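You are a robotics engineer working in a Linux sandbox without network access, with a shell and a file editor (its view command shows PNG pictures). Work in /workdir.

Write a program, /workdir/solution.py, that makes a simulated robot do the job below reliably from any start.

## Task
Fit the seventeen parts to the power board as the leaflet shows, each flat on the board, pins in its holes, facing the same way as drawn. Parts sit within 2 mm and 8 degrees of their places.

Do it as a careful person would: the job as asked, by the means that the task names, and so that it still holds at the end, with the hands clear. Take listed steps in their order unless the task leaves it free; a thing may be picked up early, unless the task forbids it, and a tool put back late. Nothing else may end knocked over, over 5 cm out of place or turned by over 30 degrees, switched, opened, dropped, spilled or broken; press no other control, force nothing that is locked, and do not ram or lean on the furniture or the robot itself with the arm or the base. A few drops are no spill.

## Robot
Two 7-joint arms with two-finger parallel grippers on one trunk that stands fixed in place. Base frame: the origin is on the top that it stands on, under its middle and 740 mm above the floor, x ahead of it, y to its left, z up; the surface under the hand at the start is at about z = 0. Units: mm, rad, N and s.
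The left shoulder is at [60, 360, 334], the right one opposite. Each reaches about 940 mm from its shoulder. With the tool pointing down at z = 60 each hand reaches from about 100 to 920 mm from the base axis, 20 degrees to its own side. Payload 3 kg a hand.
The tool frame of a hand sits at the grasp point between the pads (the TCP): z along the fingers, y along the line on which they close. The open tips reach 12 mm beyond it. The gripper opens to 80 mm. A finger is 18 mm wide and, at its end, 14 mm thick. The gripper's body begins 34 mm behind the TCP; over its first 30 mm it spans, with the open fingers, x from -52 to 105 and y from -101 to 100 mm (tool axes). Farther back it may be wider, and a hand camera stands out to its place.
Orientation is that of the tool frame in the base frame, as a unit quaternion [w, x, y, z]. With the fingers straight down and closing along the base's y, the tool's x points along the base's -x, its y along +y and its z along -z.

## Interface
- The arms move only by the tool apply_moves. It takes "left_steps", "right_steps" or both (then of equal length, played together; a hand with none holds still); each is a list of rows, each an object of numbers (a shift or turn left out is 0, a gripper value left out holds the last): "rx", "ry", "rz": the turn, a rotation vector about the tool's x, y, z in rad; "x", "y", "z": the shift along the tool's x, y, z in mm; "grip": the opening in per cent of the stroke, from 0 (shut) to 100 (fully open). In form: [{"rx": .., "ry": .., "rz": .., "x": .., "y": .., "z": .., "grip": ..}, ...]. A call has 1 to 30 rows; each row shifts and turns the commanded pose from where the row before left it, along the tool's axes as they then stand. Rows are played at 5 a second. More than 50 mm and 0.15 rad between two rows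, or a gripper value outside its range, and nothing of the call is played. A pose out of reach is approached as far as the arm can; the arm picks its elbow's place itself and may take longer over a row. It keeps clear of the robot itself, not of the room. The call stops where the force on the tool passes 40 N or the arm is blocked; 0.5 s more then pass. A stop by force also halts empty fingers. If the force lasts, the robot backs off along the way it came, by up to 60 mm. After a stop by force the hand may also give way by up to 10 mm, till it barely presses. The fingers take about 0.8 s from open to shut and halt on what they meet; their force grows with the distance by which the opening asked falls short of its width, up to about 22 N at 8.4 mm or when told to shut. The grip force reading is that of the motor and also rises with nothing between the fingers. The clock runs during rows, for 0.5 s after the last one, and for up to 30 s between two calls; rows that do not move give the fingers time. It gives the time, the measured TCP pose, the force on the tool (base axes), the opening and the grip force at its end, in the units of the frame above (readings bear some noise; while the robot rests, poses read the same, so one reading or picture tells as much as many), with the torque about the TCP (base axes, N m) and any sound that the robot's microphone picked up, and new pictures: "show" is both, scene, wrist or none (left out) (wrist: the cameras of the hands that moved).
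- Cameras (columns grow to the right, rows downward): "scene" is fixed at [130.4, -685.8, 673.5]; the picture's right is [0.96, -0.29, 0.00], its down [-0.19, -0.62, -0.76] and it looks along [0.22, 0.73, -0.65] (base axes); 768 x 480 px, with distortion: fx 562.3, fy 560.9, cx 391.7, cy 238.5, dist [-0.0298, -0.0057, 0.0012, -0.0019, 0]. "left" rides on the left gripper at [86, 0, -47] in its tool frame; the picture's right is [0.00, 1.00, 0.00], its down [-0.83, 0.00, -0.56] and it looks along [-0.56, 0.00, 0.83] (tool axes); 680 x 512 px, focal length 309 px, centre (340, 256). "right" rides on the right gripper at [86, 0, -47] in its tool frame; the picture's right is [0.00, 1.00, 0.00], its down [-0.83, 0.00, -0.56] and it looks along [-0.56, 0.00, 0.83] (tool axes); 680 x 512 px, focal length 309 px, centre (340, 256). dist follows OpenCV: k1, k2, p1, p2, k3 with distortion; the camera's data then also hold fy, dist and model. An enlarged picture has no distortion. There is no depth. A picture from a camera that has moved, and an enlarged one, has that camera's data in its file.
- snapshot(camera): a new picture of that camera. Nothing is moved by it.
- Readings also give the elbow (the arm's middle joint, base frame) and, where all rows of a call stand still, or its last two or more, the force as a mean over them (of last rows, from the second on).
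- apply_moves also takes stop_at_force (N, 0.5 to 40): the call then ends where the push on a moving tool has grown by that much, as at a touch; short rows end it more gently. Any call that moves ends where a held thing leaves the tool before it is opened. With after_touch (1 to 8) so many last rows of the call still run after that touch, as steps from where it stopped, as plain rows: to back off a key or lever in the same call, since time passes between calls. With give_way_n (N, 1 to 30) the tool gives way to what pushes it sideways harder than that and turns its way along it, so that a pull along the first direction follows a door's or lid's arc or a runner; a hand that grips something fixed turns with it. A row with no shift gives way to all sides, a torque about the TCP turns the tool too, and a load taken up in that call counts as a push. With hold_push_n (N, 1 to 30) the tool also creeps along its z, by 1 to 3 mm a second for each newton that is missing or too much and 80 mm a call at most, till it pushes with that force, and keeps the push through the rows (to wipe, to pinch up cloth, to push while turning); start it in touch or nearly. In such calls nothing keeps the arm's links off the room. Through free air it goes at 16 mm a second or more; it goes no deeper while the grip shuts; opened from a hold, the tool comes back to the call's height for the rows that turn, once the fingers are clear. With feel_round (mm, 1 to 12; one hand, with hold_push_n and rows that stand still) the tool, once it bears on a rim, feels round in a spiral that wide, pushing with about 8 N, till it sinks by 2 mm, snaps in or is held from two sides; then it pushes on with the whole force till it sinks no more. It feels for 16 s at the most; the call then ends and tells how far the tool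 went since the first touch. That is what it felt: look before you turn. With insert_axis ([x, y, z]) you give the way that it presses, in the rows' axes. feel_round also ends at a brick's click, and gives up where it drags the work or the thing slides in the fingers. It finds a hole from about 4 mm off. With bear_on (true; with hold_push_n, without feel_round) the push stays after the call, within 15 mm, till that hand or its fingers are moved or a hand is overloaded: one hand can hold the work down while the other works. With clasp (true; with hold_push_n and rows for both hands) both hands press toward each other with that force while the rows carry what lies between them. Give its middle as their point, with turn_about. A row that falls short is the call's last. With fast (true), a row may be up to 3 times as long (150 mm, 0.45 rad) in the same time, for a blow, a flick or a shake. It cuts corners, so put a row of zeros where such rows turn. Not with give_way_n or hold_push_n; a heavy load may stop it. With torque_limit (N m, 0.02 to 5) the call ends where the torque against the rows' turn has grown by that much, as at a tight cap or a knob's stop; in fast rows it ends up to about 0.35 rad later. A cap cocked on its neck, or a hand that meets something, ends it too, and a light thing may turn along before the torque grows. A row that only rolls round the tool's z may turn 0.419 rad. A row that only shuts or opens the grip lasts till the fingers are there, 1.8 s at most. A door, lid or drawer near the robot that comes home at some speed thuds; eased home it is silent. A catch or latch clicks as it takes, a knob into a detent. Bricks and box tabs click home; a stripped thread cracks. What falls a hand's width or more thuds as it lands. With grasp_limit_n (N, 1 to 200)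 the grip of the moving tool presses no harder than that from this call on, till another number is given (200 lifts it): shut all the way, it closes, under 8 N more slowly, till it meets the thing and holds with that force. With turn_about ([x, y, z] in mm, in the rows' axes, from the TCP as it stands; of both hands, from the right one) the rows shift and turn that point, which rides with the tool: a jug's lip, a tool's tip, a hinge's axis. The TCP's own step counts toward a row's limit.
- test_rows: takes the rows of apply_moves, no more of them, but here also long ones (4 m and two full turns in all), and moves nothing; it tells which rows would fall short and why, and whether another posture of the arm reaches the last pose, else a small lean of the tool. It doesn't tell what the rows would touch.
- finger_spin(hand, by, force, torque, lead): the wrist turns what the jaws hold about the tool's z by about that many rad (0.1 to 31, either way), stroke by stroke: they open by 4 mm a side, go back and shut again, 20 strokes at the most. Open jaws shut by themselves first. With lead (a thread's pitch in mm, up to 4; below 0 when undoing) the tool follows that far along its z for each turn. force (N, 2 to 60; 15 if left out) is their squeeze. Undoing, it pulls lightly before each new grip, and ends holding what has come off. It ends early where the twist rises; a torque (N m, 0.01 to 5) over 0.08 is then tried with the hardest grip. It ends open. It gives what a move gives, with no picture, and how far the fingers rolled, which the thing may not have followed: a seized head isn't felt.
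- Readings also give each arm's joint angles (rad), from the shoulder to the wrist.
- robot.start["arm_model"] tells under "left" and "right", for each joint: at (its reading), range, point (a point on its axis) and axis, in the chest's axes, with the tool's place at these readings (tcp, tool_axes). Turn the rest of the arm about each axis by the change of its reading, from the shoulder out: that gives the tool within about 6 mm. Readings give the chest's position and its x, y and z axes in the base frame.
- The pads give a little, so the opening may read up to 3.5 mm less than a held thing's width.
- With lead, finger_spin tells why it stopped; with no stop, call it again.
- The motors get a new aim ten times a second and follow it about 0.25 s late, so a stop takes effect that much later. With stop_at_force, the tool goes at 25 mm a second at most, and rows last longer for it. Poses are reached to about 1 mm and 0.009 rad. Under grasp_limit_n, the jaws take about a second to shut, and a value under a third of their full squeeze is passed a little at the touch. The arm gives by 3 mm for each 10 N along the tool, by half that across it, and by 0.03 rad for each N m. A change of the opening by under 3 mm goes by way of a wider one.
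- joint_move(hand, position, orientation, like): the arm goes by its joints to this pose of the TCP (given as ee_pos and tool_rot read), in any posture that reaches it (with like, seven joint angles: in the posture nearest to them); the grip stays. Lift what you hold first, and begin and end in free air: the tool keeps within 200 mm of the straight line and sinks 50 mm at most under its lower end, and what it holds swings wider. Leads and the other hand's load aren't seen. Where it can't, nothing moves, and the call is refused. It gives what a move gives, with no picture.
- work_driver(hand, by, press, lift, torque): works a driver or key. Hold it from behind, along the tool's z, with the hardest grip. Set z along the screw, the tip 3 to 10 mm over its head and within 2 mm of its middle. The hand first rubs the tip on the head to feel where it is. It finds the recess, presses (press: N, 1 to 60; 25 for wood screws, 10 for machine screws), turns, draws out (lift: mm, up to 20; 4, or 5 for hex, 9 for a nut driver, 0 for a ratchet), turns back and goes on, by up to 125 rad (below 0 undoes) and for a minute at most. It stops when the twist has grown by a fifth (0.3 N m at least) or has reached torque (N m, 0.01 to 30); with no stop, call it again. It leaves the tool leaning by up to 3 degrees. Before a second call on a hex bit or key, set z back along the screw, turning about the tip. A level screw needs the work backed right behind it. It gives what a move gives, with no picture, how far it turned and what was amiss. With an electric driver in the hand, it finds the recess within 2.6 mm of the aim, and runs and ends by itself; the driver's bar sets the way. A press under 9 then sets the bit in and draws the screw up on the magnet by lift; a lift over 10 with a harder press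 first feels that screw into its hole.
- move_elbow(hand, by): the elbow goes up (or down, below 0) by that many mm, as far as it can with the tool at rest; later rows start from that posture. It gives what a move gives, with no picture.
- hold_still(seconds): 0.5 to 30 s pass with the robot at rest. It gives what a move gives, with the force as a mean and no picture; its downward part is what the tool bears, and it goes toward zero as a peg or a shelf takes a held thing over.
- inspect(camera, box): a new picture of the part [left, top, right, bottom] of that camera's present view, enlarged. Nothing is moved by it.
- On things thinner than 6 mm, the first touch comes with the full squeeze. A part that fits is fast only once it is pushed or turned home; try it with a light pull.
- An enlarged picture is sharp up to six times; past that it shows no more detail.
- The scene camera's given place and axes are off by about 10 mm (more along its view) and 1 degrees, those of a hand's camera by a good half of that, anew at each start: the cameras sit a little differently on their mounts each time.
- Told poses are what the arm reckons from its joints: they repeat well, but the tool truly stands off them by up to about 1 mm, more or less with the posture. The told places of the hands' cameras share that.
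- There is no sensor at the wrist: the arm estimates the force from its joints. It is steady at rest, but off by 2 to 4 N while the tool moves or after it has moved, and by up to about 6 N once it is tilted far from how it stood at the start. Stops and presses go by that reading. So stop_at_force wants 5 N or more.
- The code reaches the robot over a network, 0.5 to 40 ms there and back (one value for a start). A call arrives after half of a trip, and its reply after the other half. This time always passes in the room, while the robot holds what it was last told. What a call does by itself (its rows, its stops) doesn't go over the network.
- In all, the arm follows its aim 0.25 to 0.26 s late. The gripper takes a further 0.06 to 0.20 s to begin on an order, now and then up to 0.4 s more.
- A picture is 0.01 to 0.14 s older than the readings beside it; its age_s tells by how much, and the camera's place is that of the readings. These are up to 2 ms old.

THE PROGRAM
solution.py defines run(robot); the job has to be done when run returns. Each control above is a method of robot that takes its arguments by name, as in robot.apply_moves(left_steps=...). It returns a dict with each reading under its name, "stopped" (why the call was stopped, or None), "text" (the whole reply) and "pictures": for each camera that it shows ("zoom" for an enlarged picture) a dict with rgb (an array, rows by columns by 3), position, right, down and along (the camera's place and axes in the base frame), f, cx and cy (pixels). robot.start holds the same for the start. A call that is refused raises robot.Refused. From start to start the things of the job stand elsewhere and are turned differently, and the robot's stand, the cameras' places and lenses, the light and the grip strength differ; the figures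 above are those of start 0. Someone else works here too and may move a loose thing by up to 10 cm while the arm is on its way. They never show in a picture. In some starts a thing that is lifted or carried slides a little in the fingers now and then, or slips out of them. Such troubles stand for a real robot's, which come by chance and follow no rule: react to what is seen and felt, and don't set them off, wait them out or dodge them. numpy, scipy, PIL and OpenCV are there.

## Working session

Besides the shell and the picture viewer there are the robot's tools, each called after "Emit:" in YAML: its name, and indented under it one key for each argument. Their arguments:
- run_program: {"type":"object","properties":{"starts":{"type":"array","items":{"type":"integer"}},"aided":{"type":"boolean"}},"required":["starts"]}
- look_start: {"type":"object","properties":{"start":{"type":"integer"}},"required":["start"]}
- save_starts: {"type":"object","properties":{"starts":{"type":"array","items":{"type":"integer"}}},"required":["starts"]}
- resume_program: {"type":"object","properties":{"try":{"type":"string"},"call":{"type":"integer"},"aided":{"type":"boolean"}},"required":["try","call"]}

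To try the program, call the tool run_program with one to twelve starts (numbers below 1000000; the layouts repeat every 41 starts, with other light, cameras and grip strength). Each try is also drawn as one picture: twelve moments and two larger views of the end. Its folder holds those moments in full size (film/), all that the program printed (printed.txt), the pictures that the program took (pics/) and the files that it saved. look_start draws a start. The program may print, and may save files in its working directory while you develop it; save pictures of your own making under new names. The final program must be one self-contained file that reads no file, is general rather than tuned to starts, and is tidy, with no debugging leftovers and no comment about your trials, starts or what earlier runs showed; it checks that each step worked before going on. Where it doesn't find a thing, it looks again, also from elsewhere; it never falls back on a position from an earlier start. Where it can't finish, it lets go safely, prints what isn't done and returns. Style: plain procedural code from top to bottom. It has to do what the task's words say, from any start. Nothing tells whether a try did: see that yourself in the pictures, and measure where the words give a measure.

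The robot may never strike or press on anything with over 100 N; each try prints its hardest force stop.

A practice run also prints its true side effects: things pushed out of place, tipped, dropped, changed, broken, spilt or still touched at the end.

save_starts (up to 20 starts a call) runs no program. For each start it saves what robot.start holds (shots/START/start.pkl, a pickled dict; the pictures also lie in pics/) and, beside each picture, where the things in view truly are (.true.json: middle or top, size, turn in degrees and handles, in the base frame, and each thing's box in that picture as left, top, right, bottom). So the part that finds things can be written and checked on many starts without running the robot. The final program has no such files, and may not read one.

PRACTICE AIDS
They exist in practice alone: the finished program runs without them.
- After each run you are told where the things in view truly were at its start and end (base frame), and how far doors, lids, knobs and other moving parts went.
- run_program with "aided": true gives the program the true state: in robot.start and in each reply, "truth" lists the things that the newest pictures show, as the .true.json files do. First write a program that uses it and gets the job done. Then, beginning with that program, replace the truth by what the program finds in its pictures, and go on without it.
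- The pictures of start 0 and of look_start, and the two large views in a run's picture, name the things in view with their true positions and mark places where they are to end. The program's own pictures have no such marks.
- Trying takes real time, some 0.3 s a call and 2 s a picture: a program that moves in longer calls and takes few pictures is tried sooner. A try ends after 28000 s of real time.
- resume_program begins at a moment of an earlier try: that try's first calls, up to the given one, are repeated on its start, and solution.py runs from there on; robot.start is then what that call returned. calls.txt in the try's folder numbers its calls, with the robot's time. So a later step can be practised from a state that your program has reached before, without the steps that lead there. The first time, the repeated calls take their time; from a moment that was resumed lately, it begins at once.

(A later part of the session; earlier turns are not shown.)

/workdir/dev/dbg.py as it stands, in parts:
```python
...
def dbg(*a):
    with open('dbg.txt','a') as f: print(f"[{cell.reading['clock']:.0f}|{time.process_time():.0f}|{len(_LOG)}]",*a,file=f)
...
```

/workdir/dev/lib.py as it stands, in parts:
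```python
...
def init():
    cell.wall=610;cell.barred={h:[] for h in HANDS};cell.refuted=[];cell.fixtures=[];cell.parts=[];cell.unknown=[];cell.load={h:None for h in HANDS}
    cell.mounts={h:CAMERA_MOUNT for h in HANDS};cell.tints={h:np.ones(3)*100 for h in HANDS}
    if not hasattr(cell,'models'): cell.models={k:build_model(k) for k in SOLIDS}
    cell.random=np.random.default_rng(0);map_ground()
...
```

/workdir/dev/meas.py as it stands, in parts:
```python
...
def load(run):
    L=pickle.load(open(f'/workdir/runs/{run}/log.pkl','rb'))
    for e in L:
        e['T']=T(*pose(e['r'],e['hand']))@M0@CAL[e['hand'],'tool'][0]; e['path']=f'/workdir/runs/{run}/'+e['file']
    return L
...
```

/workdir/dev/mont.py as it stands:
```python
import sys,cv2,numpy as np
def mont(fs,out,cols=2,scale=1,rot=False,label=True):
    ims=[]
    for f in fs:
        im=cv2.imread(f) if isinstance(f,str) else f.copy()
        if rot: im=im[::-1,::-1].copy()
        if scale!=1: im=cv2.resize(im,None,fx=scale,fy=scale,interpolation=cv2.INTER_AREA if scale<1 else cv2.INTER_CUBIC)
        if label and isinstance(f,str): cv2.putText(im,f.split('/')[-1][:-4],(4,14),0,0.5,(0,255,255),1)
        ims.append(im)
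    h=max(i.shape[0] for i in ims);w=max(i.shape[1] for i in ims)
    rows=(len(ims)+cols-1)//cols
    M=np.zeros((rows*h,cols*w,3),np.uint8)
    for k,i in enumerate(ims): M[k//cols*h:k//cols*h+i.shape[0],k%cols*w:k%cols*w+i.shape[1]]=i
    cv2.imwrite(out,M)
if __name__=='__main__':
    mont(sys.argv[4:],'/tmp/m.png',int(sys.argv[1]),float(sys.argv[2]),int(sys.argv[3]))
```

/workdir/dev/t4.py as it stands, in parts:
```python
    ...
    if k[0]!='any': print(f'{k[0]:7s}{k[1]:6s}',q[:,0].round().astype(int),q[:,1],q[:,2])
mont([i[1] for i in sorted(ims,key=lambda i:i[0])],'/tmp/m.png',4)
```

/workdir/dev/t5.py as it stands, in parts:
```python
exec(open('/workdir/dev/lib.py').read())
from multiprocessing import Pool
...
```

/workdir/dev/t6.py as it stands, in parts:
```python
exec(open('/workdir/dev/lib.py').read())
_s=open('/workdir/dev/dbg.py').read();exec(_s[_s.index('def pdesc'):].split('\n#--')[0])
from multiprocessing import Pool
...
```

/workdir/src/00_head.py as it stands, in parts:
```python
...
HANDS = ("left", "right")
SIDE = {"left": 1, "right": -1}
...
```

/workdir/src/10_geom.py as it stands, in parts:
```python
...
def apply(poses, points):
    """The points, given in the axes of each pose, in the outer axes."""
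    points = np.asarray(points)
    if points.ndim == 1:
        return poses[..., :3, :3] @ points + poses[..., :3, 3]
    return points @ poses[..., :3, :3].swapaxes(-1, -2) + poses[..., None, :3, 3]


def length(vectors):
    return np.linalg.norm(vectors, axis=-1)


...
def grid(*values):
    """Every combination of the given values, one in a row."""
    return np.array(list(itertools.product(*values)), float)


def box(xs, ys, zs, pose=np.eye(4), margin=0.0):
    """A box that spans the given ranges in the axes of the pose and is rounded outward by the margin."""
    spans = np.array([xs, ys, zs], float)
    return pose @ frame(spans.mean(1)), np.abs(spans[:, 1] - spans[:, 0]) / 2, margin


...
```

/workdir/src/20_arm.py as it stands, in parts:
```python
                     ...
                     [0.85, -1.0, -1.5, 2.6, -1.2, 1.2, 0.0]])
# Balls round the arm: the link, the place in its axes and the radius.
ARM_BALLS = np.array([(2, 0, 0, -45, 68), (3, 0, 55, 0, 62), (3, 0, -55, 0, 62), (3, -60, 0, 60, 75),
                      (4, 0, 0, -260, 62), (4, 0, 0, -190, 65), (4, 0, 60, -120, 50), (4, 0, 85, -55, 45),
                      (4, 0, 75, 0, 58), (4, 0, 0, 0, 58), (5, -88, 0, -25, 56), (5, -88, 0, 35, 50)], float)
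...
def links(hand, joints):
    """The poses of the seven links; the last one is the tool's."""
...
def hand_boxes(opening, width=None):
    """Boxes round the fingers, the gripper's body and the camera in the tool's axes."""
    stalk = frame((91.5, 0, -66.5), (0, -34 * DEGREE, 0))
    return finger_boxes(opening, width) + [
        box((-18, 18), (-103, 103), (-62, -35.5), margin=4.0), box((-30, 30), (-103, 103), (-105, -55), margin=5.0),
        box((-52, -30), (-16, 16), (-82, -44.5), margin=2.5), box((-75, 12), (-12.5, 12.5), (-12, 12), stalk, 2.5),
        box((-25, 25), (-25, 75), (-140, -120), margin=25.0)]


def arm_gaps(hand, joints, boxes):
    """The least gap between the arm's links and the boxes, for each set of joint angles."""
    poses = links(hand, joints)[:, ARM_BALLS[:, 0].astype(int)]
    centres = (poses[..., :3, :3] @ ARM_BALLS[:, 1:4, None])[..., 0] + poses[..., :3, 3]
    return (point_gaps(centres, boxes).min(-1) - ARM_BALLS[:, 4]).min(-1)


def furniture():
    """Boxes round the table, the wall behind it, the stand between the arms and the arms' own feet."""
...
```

Emit:
run_program:
  starts: [2,5,7,43,46,48]
  aided: true

```text
start 2: the program ran to its end; ended at 170 s after 74 calls; force stops 0; side effects: none; picture: runs/013_start2/film.png
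truly, at the start (base frame, mm): heat sink middle [196.0, 239.0, 7.0], turned -46.0 degrees; heat sink middle [434.0, 357.0, 7.0], turned 16.0 degrees; transformer middle [371.0, 522.0, 18.0], turned 64.0 degrees; striped relay middle [312.0, 277.0, 8.0], turned 85.0 degrees; striped relay middle [415.0, 485.0, 11.0], turned 6.0 degrees; striped relay middle [405.0, 298.0, 11.0], turned -4.0 degrees; terminal block middle [220.0, 139.0, 7.0], turned -41.0 degrees; terminal block middle [198.0, 439.0, 7.0], turned -72.0 degrees; terminal block middle [240.0, 290.0, 9.0], turned -175.0 degrees; can capacitor middle [290.0, -239.0, 11.0], turned -6.0 degrees; can capacitor middle [212.0, -190.0, 11.0], turned -166.0 degrees; ring choke middle [208.0, 51.0, 15.0], turned 122.0 degrees; film capacitor middle [248.0, -35.0, 13.0], turned -25.0 degrees; film capacitor middle [413.0, 107.0, 6.0], turned 67.0 degrees; round buzzer middle [436.0, -128.0, 8.0], turned -3.0 degrees; wide white socket middle [366.0, -243.0, 5.0], turned -16.0 degrees
truly, at the end (base frame, mm): heat sink middle [196.0, 239.0, 7.0], turned -46.0 degrees; heat sink middle [434.0, 357.0, 7.0], turned 16.0 degrees; striped relay middle [312.0, 277.0, 8.0], turned 85.0 degrees; striped relay middle [415.0, 485.0, 11.0], turned 6.0 degrees; striped relay middle [405.0, 298.0, 11.0], turned -4.0 degrees; terminal block middle [220.0, 139.0, 7.0], turned -41.0 degrees; terminal block middle [198.0, 439.0, 7.0], turned -72.0 degrees; terminal block middle [240.0, 290.0, 9.0], turned -175.0 degrees; can capacitor middle [290.0, -239.0, 11.0], turned -6.0 degrees; can capacitor middle [212.0, -190.0, 11.0], turned -166.0 degrees; ring choke middle [208.0, 51.0, 15.0], turned 122.0 degrees; film capacitor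 middle [248.0, -35.0, 13.0], turned -25.0 degrees; film capacitor middle [413.0, 107.0, 6.0], turned 67.0 degrees; round buzzer middle [436.0, -128.0, 8.0], turned -3.0 degrees; wide white socket middle [366.0, -243.0, 5.0], turned -16.0 degrees; small red socket middle [372.0, -109.0, 22.0], turned -94.0 degrees
68
170 3 0

start 5: the program ran to its end; ended at 172 s after 63 calls; force stops 0; side effects: none; picture: runs/013_start5/film.png
truly, at the start (base frame, mm): heat sink middle [221.0, 304.0, 15.0], turned -175.0 degrees; heat sink middle [397.0, 428.0, 7.0], turned 110.0 degrees; transformer middle [269.0, 405.0, 18.0], turned -167.0 degrees; striped relay middle [197.0, 233.0, 11.0], turned -116.0 degrees; striped relay middle [430.0, 371.0, 11.0], turned -30.0 degrees; striped relay middle [213.0, 377.0, 11.0], turned 20.0 degrees; terminal block middle [313.0, 178.0, 7.0], turned -178.0 degrees; terminal block middle [422.0, 270.0, 7.0], turned -110.0 degrees; terminal block middle [443.0, 185.0, 7.0], turned -85.0 degrees; can capacitor middle [434.0, -302.0, 11.0], turned 92.0 degrees; ring choke middle [460.0, -217.0, 15.0], turned 161.0 degrees; film capacitor middle [418.0, -90.0, 6.0], turned 23.0 degrees; film capacitor middle [183.0, 31.0, 6.0], turned -126.0 degrees; round buzzer middle [444.0, -266.0, 8.0], turned -124.0 degrees; wide white socket middle [348.0, -374.0, 9.0], turned 88.0 degrees; small red socket middle [199.0, -86.0, 9.0], turned 0.0 degrees
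truly, at the end (base frame, mm): heat sink middle [221.0, 304.0, 15.0], turned -175.0 degrees; transformer middle [269.0, 405.0, 18.0], turned -167.0 degrees; striped relay middle [197.0, 233.0, 11.0], turned -116.0 degrees; striped relay middle [213.0, 377.0, 11.0], turned 20.0 degrees; terminal block middle [313.0, 178.0, 7.0], turned -178.0 degrees; terminal block middle [443.0, 185.0, 7.0], turned -85.0 degrees; can capacitor middle [196.0, -150.0, 11.0], turned -39.0 degrees; can capacitor middle [434.0, -302.0, 11.0], turned 92.0 degrees; ring choke middle [460.0, -217.0, 15.0], turned 161.0 degrees; film capacitor middle [418.0, -90.0, 6.0], turned 23.0 degrees; round buzzer middle [444.0, -266.0, 8.0], turned -124.0 degrees; wide white socket middle [348.0, -374.0, 9.0], turned 88.0 degrees; small red socket middle [199.0, -86.0, 9.0], turned 0.0 degrees; pink kitting pad middle [315.0, 282.0, 9.0], turned -90.0 degrees; leaflet middle [571.0, 54.0, 133.0], turned -91.0 degrees
57
172 3 0

start 7: the program ran to its end; ended at 173 s after 59 calls; force stops 0; side effects: none; picture: runs/013_start7/film.png
truly, at the start (base frame, mm): heat sink middle [435.0, 101.0, 7.0], turned 100.0 degrees; heat sink middle [199.0, 92.0, 15.0], turned -108.0 degrees; transformer middle [399.0, 418.0, 18.0], turned -144.0 degrees; striped relay middle [348.0, 431.0, 11.0], turned 1.0 degrees; striped relay middle [163.0, 227.0, 11.0], turned 173.0 degrees; striped relay middle [190.0, 19.0, 11.0], turned 67.0 degrees; terminal block middle [458.0, 310.0, 7.0], turned 156.0 degrees; terminal block middle [199.0, 148.0, 7.0], turned 68.0 degrees; terminal block middle [172.0, 81.0, 7.0], turned 162.0 degrees; can capacitor middle [163.0, -186.0, 11.0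], turned 136.0 degrees; can capacitor middle [288.0, -363.0, 11.0], turned 68.0 degrees; ring choke middle [191.0, -272.0, 15.0], turned -174.0 degrees; film capacitor middle [405.0, -210.0, 6.0], turned -176.0 degrees; film capacitor middle [403.0, -161.0, 6.0], turned -40.0 degrees; round buzzer middle [366.0, -383.0, 8.0], turned 174.0 degrees; wide white socket middle [228.0, -165.0, 22.0], turned -140.0 degrees
truly, at the end (base frame, mm): heat sink middle [435.0, 101.0, 7.0], turned 100.0 degrees; heat sink middle [199.0, 92.0, 15.0], turned -108.0 degrees; transformer middle [399.0, 418.0, 18.0], turned -144.0 degrees; striped relay middle [348.0, 431.0, 11.0], turned 1.0 degrees; striped relay middle [190.0, 19.0, 11.0], turned 67.0 degrees; terminal block middle [458.0, 310.0, 7.0], turned 156.0 degrees; terminal block middle [199.0, 148.0, 7.0], turned 68.0 degrees; terminal block middle [172.0, 81.0, 7.0], turned 162.0 degrees; can capacitor middle [163.0, -186.0, 11.0], turned 136.0 degrees; can capacitor middle [288.0, -363.0, 11.0], turned 68.0 degrees; ring choke middle [191.0, -272.0, 15.0], turned -174.0 degrees; film capacitor middle [405.0, -210.0, 6.0], turned -176.0 degrees; film capacitor middle [403.0, -161.0, 6.0], turned -40.0 degrees; round buzzer middle [366.0, -383.0, 8.0], turned 174.0 degrees; wide white socket middle [228.0, -165.0, 22.0], turned -140.0 degrees; small red socket middle [497.0, -254.0, 5.0], turned -107.0 degrees
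53
173 4 0

start 43: the program ran to its end; ended at 172 s after 67 calls; force stops 0; side effects: none; picture: runs/013_start43/film.png
truly, at the start (base frame, mm): heat sink middle [196.0, 239.0, 7.0], turned -46.0 degrees; heat sink middle [434.0, 357.0, 7.0], turned 16.0 degrees; transformer middle [371.0, 522.0, 18.0], turned 64.0 degrees; striped relay middle [312.0, 277.0, 8.0], turned 85.0 degrees; striped relay middle [415.0, 485.0, 11.0], turned 6.0 degrees; striped relay middle [405.0, 298.0, 11.0], turned -4.0 degrees; terminal block middle [220.0, 139.0, 7.0], turned -41.0 degrees; terminal block middle [198.0, 439.0, 7.0], turned -72.0 degrees; terminal block middle [240.0, 290.0, 9.0], turned -175.0 degrees; can capacitor middle [290.0, -239.0, 11.0], turned -6.0 degrees; can capacitor middle [212.0, -190.0, 11.0], turned -166.0 degrees; ring choke middle [208.0, 51.0, 15.0], turned 122.0 degrees; film capacitor middle [248.0, -35.0, 13.0], turned -25.0 degrees; film capacitor middle [413.0, 107.0, 6.0], turned 67.0 degrees; round buzzer middle [436.0, -128.0, 8.0], turned -3.0 degrees; wide white socket middle [366.0, -243.0, 5.0], turned -16.0 degrees
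truly, at the end (base frame, mm): heat sink middle [196.0, 239.0, 7.0], turned -46.0 degrees; heat sink middle [434.0, 357.0, 7.0], turned 16.0 degrees; transformer middle [371.0, 522.0, 18.0], turned 64.0 degrees; striped relay middle [312.0, 277.0, 8.0], turned 85.0 degrees; striped relay middle [415.0, 485.0, 11.0], turned 6.0 degrees; striped relay middle [405.0, 298.0, 11.0], turned -4.0 degrees; terminal block middle [220.0, 139.0, 7.0], turned -41.0 degrees; terminal block middle [198.0, 439.0, 7.0], turned -72.0 degrees; terminal block middle [240.0, 290.0, 9.0], turned -175.0 degrees; can capacitor middle [290.0, -239.0, 11.0], turned -6.0 degrees; can capacitor middle [212.0, -190.0, 11.0], turned -166.0 degrees; ring choke middle [208.0, 51.0, 15.0], turned 122.0 degrees; film capacitor middle [248.0, -35.0, 13.0], turned -25.0 degrees; film capacitor middle [413.0, 107.0, 6.0], turned 67.0 degrees; round buzzer middle [436.0, -128.0, 8.0], turned -3.0 degrees; wide white socket middle [366.0, -243.0, 5.0], turned -16.0 degrees
61
172 3 0

start 46: the program ran to its end; ended at 176 s after 78 calls; force stops 0; side effects: none; picture: runs/013_start46/film.png
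truly, at the start (base frame, mm): heat sink middle [221.0, 304.0, 15.0], turned -175.0 degrees; heat sink middle [397.0, 428.0, 7.0], turned 110.0 degrees; transformer middle [269.0, 405.0, 18.0], turned -167.0 degrees; striped relay middle [197.0, 233.0, 11.0], turned -116.0 degrees; striped relay middle [430.0, 371.0, 11.0], turned -30.0 degrees; striped relay middle [213.0, 377.0, 11.0], turned 20.0 degrees; terminal block middle [313.0, 178.0, 7.0], turned -178.0 degrees; terminal block middle [422.0, 270.0, 7.0], turned -110.0 degrees; terminal block middle [443.0, 185.0, 7.0], turned -85.0 degrees; can capacitor middle [196.0, -150.0, 11.0], turned -39.0 degrees; can capacitor middle [434.0, -302.0, 11.0], turned 92.0 degrees; ring choke middle [460.0, -217.0, 15.0], turned 161.0 degrees; film capacitor middle [418.0, -90.0, 6.0], turned 23.0 degrees; film capacitor middle [183.0, 31.0, 6.0], turned -126.0 degrees; round buzzer middle [444.0, -266.0, 8.0], turned -124.0 degrees; wide white socket middle [348.0, -374.0, 9.0], turned 88.0 degrees
truly, at the end (base frame, mm): heat sink middle [221.0, 304.0, 15.0], turned -175.0 degrees; heat sink middle [397.0, 428.0, 7.0], turned 110.0 degrees; transformer middle [269.0, 405.0, 18.0], turned -167.0 degrees; striped relay middle [197.0, 233.0, 11.0], turned -116.0 degrees; striped relay middle [430.0, 371.0, 11.0], turned -30.0 degrees; striped relay middle [213.0, 377.0, 11.0], turned 20.0 degrees; terminal block middle [313.0, 178.0, 7.0], turned -178.0 degrees; terminal block middle [422.0, 270.0, 7.0], turned -110.0 degrees; terminal block middle [443.0, 185.0, 7.0], turned -85.0 degrees; can capacitor middle [196.0, -150.0, 11.0], turned -39.0 degrees; can capacitor middle [434.0, -302.0, 11.0], turned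 92.0 degrees; ring choke middle [460.0, -217.0, 15.0], turned 161.0 degrees; film capacitor middle [418.0, -90.0, 6.0], turned 23.0 degrees; film capacitor middle [183.0, 31.0, 6.0], turned -126.0 degrees; round buzzer middle [444.0, -266.0, 8.0], turned -124.0 degrees; wide white socket middle [348.0, -374.0, 9.0], turned 88.0 degrees
72
176 3 0

start 48: the program ran to its end; ended at 177 s after 65 calls; force stops 0; side effects: none; picture: runs/013_start48/film.png
truly, at the start (base frame, mm): heat sink middle [435.0, 101.0, 7.0], turned 100.0 degrees; heat sink middle [199.0, 92.0, 15.0], turned -108.0 degrees; transformer middle [399.0, 418.0, 18.0], turned -144.0 degrees; striped relay middle [348.0, 431.0, 11.0], turned 1.0 degrees; striped relay middle [163.0, 227.0, 11.0], turned 173.0 degrees; striped relay middle [190.0, 19.0, 11.0], turned 67.0 degrees; terminal block middle [458.0, 310.0, 7.0], turned 156.0 degrees; terminal block middle [199.0, 148.0, 7.0], turned 68.0 degrees; terminal block middle [172.0, 81.0, 7.0], turned 162.0 degrees; can capacitor middle [163.0, -186.0, 11.0], turned 136.0 degrees; can capacitor middle [288.0, -363.0, 11.0], turned 68.0 degrees; ring choke middle [191.0, -272.0, 15.0], turned -174.0 degrees; film capacitor middle [405.0, -210.0, 6.0], turned -176.0 degrees; film capacitor middle [403.0, -161.0, 6.0], turned -40.0 degrees; round buzzer middle [366.0, -383.0, 8.0], turned 174.0 degrees; wide white socket middle [228.0, -165.0, 22.0], turned -140.0 degrees
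truly, at the end (base frame, mm): heat sink middle [435.0, 101.0, 7.0], turned 100.0 degrees; heat sink middle [199.0, 92.0, 15.0], turned -108.0 degrees; transformer middle [399.0, 418.0, 18.0], turned -144.0 degrees; striped relay middle [348.0, 431.0, 11.0], turned 1.0 degrees; striped relay middle [163.0, 227.0, 11.0], turned 173.0 degrees; striped relay middle [190.0, 19.0, 11.0], turned 67.0 degrees; terminal block middle [458.0, 310.0, 7.0], turned 156.0 degrees; terminal block middle [199.0, 148.0, 7.0], turned 68.0 degrees; terminal block middle [172.0, 81.0, 7.0], turned 162.0 degrees; can capacitor middle [163.0, -186.0, 11.0], turned 136.0 degrees; can capacitor middle [288.0, -363.0, 11.0], turned 68.0 degrees; ring choke middle [191.0, -272.0, 15.0], turned -174.0 degrees; film capacitor middle [405.0, -210.0, 6.0], turned -176.0 degrees; film capacitor middle [403.0, -161.0, 6.0], turned -40.0 degrees; wide white socket middle [228.0, -165.0, 22.0], turned -140.0 degrees; pink kitting pad middle [299.0, -242.0, 9.0], turned -90.0 degrees
59
177 3 0
```

```bash
cd /workdir; cat > /tmp/a.py <<'E'
exec(open('/workdir/dev/lib.py').read())
init();R=sum((pickle.load(open(f,'rb')) for f in sorted(glob.glob('/workdir/runs/013*/probe.pkl'))),[])
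R=[r for r in R if r[2][3]>2.7]
print(len(R),sum(r[3] is None for r in R),{str(r[4])[:70] for r in R}, 'max dev',np.round(sorted(np.abs(r[3]-r[2]).max() for r in R if r[3] is not None)[-8:],2))
ims=[]
for h in HANDS:
  for fx,fy,rx,ry in(('q5','q4',(-3,3),(2.7,3)),('hr','wd',(60,280),(215,320))):
    im=np.full((300,330,3),255,np.uint8)
    for r in R:
        if r[0]!=h: continue
        q=r[2];L=links(h,q);b=np.array([60,360*SIDE[h]])
        hb=np.vstack([apply(L[6]@p,grid(*[np.linspace(-x,x,5) for x in hf])) for p,hf,m in hand_boxes(80)])
        f=dict(q5=q[4],q4=q[3],hr=length(hb[:,:2]-b).min(),wd=length(L[4,:3,3]-[*b,334]))
        cv2.circle(im,(int((f[fx]-rx[0])/(rx[1]-rx[0])*330),int(300-(f[fy]-ry[0])/(ry[1]-ry[0])*300)),3,(0,0,255) if r[3] is None else (0,160,0),-1)
    cv2.putText(im,f'{h} x={fx}{rx} y={fy}{ry}',(2,295),0,.38,0,1);im[:,-1]=0;ims.append(im)
mont(ims,'/tmp/m.png',4)
E
python3 /tmp/a.py
```

```text
337 128 {'None', 'it found no way there; nothing moved'} max dev [0.11 0.11 0.12 0.13 0.13 0.13 0.14 0.21]
```

View /tmp/m.png

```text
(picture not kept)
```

```bash
cd /workdir; cat > dev/ed.py <<'E'
def sub(f,a,b,all=False):
    f='/workdir/'+f;s=open(f).read(); assert s.count(a)>=1,(f,a); open(f,'w').write(s.replace(a,b) if all else s.replace(a,b,1))
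def cut(f,a,b,new):
    f='/workdir/'+f;s=open(f).read();i=s.index(a);j=s.index(b,i) if b else len(s);open(f,'w').write(s[:i]+new+s[j:])
HEAD,GEO,ARM,MOD,VIS,LOOK,FIND,PLAN,HAND,RUN=['src/'+n+'.py' for n in '00_head 10_geom 20_arm 30_models 40_vision 50_look 55_find 60_plan 70_handle 80_run'.split()]
DBG='dev/dbg.py'
E
python3 - <<'E'
exec(open('/workdir/dev/ed.py').read())
sub(ARM,'''    centres = (poses[..., :3, :3] @ ARM_BALLS[:, 1:4, None])[..., 0] + poses[..., :3, 3]''','''    centres = (poses[..., :3, :3] @ (ARM_BALLS[:, 1:4] * (1, -SIDE[hand], 1))[..., None])[..., 0] + poses[..., :3, 3]''')
sub(ARM,'# Balls round the arm: the link, the place in its axes and the radius.','# Balls round the right arm, whose mirror image the left one is: the link, the place in its axes and the radius.')
sub(ARM,'box((-25, 25), (-25, 75), (-140, -120)','box((-25, 25), (-75, 75), (-140, -120)')
E
cat > /tmp/a.py <<'E'
exec(open('/workdir/dev/lib.py').read())
init();R=sum((pickle.load(open(f,'rb')) for f in sorted(glob.glob('/workdir/runs/013*/probe.pkl'))),[])
R=[r for r in R if r[2][3]>2.7];ref=np.array([r[3] is None for r in R])
g=np.array([arm_gaps(r[0],r[2][None],furniture())[0] for r in R])
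for t in(-30,-20,-10,0,6,12,20): print(t,'refused but allowed',(ref&(g>t)).sum(),'accepted but barred',(~ref&(g<=t)).sum())
for r,x in zip(R,g):
    if r[3] is None and x>0: print(r[0],r[1].round(1),r[2].round(2),round(x),links(r[0],r[2])[[3,6],:3,3].round().tolist())
E
python3 /tmp/a.py
```

```text
-30 refused but allowed 122 accepted but barred 5
-20 refused but allowed 94 accepted but barred 7
-10 refused but allowed 59 accepted but barred 9
0 refused but allowed 26 accepted but barred 20
6 refused but allowed 13 accepted but barred 25
12 refused but allowed 2 accepted but barred 40
20 refused but allowed 0 accepted but barred 64
left [ 2.2 -1.  -1.5  2.8 -0.7  1.7  0.7] [ 2.12 -0.64 -1.53  2.85 -1.38  1.21 -0.28] 5 [[228.0, 477.0, 589.0], [316.0, 213.0, 97.0]]
left [ 0.1 -1.3  1.3  2.8  1.   1.4  1.6] [ 1.6  -1.06 -1.62  2.87 -1.16  1.3   0.81] 4 [[150.0, 635.0, 486.0], [285.0, 277.0, 93.0]]
left [ 1.4 -1.  -1.6  2.8 -1.1  1.3 -2.3] [ 0.75 -0.39 -1.56  2.93 -2.26  0.06 -1.85] 2 [[29.0, 501.0, 627.0], [337.0, 431.0, 117.0]]
left [-0.2 -1.2  1.7  2.9  0.8  1.3 -1.3] [ 0.49 -1.3  -1.7   2.91 -0.96  1.41  1.3 ] 4 [[-173.0, 577.0, 409.0], [244.0, 436.0, 115.0]]
left [ 0.1 -1.3 -0.9  2.7 -0.8  1.7  0.5] [ 2.2  -1.26 -1.77  2.86 -1.13  1.24  1.45] 11 [[305.0, 560.0, 414.0], [156.0, 135.0, 89.0]]
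left [ 0.1 -1.3 -0.9  2.7 -0.8  1.7  0.5] [ 0.69 -0.88 -1.55  2.84 -1.33  1.19 -0.07] 7 [[-75.0, 577.0, 537.0], [284.0, 551.0, 100.0]]
left [-2.2 -0.9  1.6  2.9  1.   1.4 -0.6] [ 1.64 -1.31 -1.91  2.9  -0.89  1.22  1.42] 11 [[159.0, 667.0, 388.0], [185.0, 193.0, 102.0]]
right [ 0.4 -1.4 -1.6  2.8 -0.8  1.2  1.6] [ 2.16 -0.86 -1.61  2.84 -1.38  1.11 -3.21] 8 [[264.0, -515.0, 536.0], [277.0, -156.0, 87.0]]
right [-0.7 -0.4 -0.   2.1 -0.   1.5 -0.7] [ 1.05 -1.01 -1.58  2.86 -1.33  1.12 -2.47] 3 [[-3.0, -634.0, 500.0], [350.0, -420.0, 102.0]]
right [-0.7 -0.4 -0.   2.1 -0.   1.5 -0.7] [ 1.54 -1.23 -1.73  2.86 -1.21  1.18  1.56] 5 [[132.0, -665.0, 427.0], [296.0, -240.0, 93.0]]
right [-2.  -1.   1.5  2.9  1.1  1.3 -0.8] [ 0.67 -1.04 -1.64  2.86 -1.28  1.18 -2.28] 5 [[-104.0, -596.0, 490.0], [286.0, -512.0, 88.0]]
right [-1.1 -0.4 -0.   2.2 -0.   1.4 -0.8] [ 1.28 -1.29 -1.82  2.9  -1.08  1.32  1.36] 1 [[49.0, -680.0, 401.0], [251.0, -284.0, 87.0]]
right [-1.1 -0.4 -0.   2.2 -0.   1.4 -0.8] [ 2.01 -1.25 -1.66  2.88 -1.17  1.23  1.53] 1 [[264.0, -598.0, 426.0], [206.0, -143.0, 109.0]]
right [-1.1 -0.4 -0.   2.2 -0.   1.4 -0.8] [ 2.28 -1.18 -1.74  2.85 -1.27  1.11  1.63] 8 [[314.0, -534.0, 442.0], [178.0, -105.0, 86.0]]
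right [-1.5 -0.8  1.5  3.   1.4  1.1 -2.9] [-0.26 -1.29 -1.86  2.9  -0.97  1.45  1.22] 7 [[-260.0, -357.0, 398.0], [135.0, -505.0, 91.0]]
right [-0.2 -0.1  0.   2.8  0.1  1.1  0.1] [ 0.53 -1.31 -1.72  2.88 -1.04  1.18  1.62] 9 [[-164.0, -587.0, 405.0], [299.0, -455.0, 117.0]]
right [ 0.9 -0.1  0.1  2.8 -0.1  0.8 -3.3] [ 1.28 -0.9  -2.07  2.88 -2.45  0.06 -2.52] 11 [[52.0, -641.0, 500.0], [343.0, -292.0, 111.0]]
right [-0.8 -0.5 -0.   2.2 -0.   1.4 -0.1] [ 0.82 -0.84 -1.5   2.85 -1.25  1.29  0.02] 5 [[-37.0, -585.0, 550.0], [280.0, -518.0, 103.0]]
right [-2.3 -0.9  1.6  2.8  1.2  1.1 -0.7] [ 0.15 -1.21 -1.75  2.89 -0.98  1.41  1.13] 8 [[-225.0, -485.0, 434.0], [180.0, -498.0, 95.0]]
right [ 1.  -0.1  0.1  3.  -0.1  0.9 -0.1] [ 0.66 -0.87 -1.59  2.85 -1.39  1.22 -3.24] 4 [[-81.0, -574.0, 536.0], [260.0, -565.0, 88.0]]
right [ 0.2 -0.2  0.   2.9 -0.2  0.6 -0.3] [ 0.07 -0.81 -1.8   2.92 -0.78  0.53  1.69] 13 [[-176.0, -456.0, 539.0], [211.0, -614.0, 93.0]]
left [ 1.3 -1.2 -1.   2.8 -0.5  1.4  1.6] [ 1.48 -1.23 -1.75  2.86 -1.2   1.11  1.66] 5 [[112.0, 669.0, 426.0], [304.0, 246.0, 92.0]]
left [-0.1 -0.1 -0.5  2.9  1.   0.7  0.6] [ 1.74 -1.   -1.68  2.85 -1.15  0.93  1.69] 10 [[187.0, 613.0, 497.0], [303.0, 196.0, 97.0]]
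left [ 1.6 -1.2 -1.5  2.9 -0.7  1.6  1.1] [ 1.69 -1.23 -1.84  2.9  -0.95  1.47  1.12] 9 [[176.0, 653.0, 421.0], [170.0, 253.0, 89.0]]
left [-0.2 -1.3  2.   2.9  0.9  0.7 -1.7] [ 1.59 -1.3  -1.87  2.87 -0.97  1.38  1.28] 16 [[145.0, 669.0, 396.0], [201.0, 238.0, 87.0]]
left [-0.6 -0.4 -0.   2.1 -0.   1.5 -1.3] [ 1.95 -0.72 -1.55  2.86 -1.23  1.32  0.02] 5 [[213.0, 521.0, 573.0], [298.0, 272.0, 93.0]]
```

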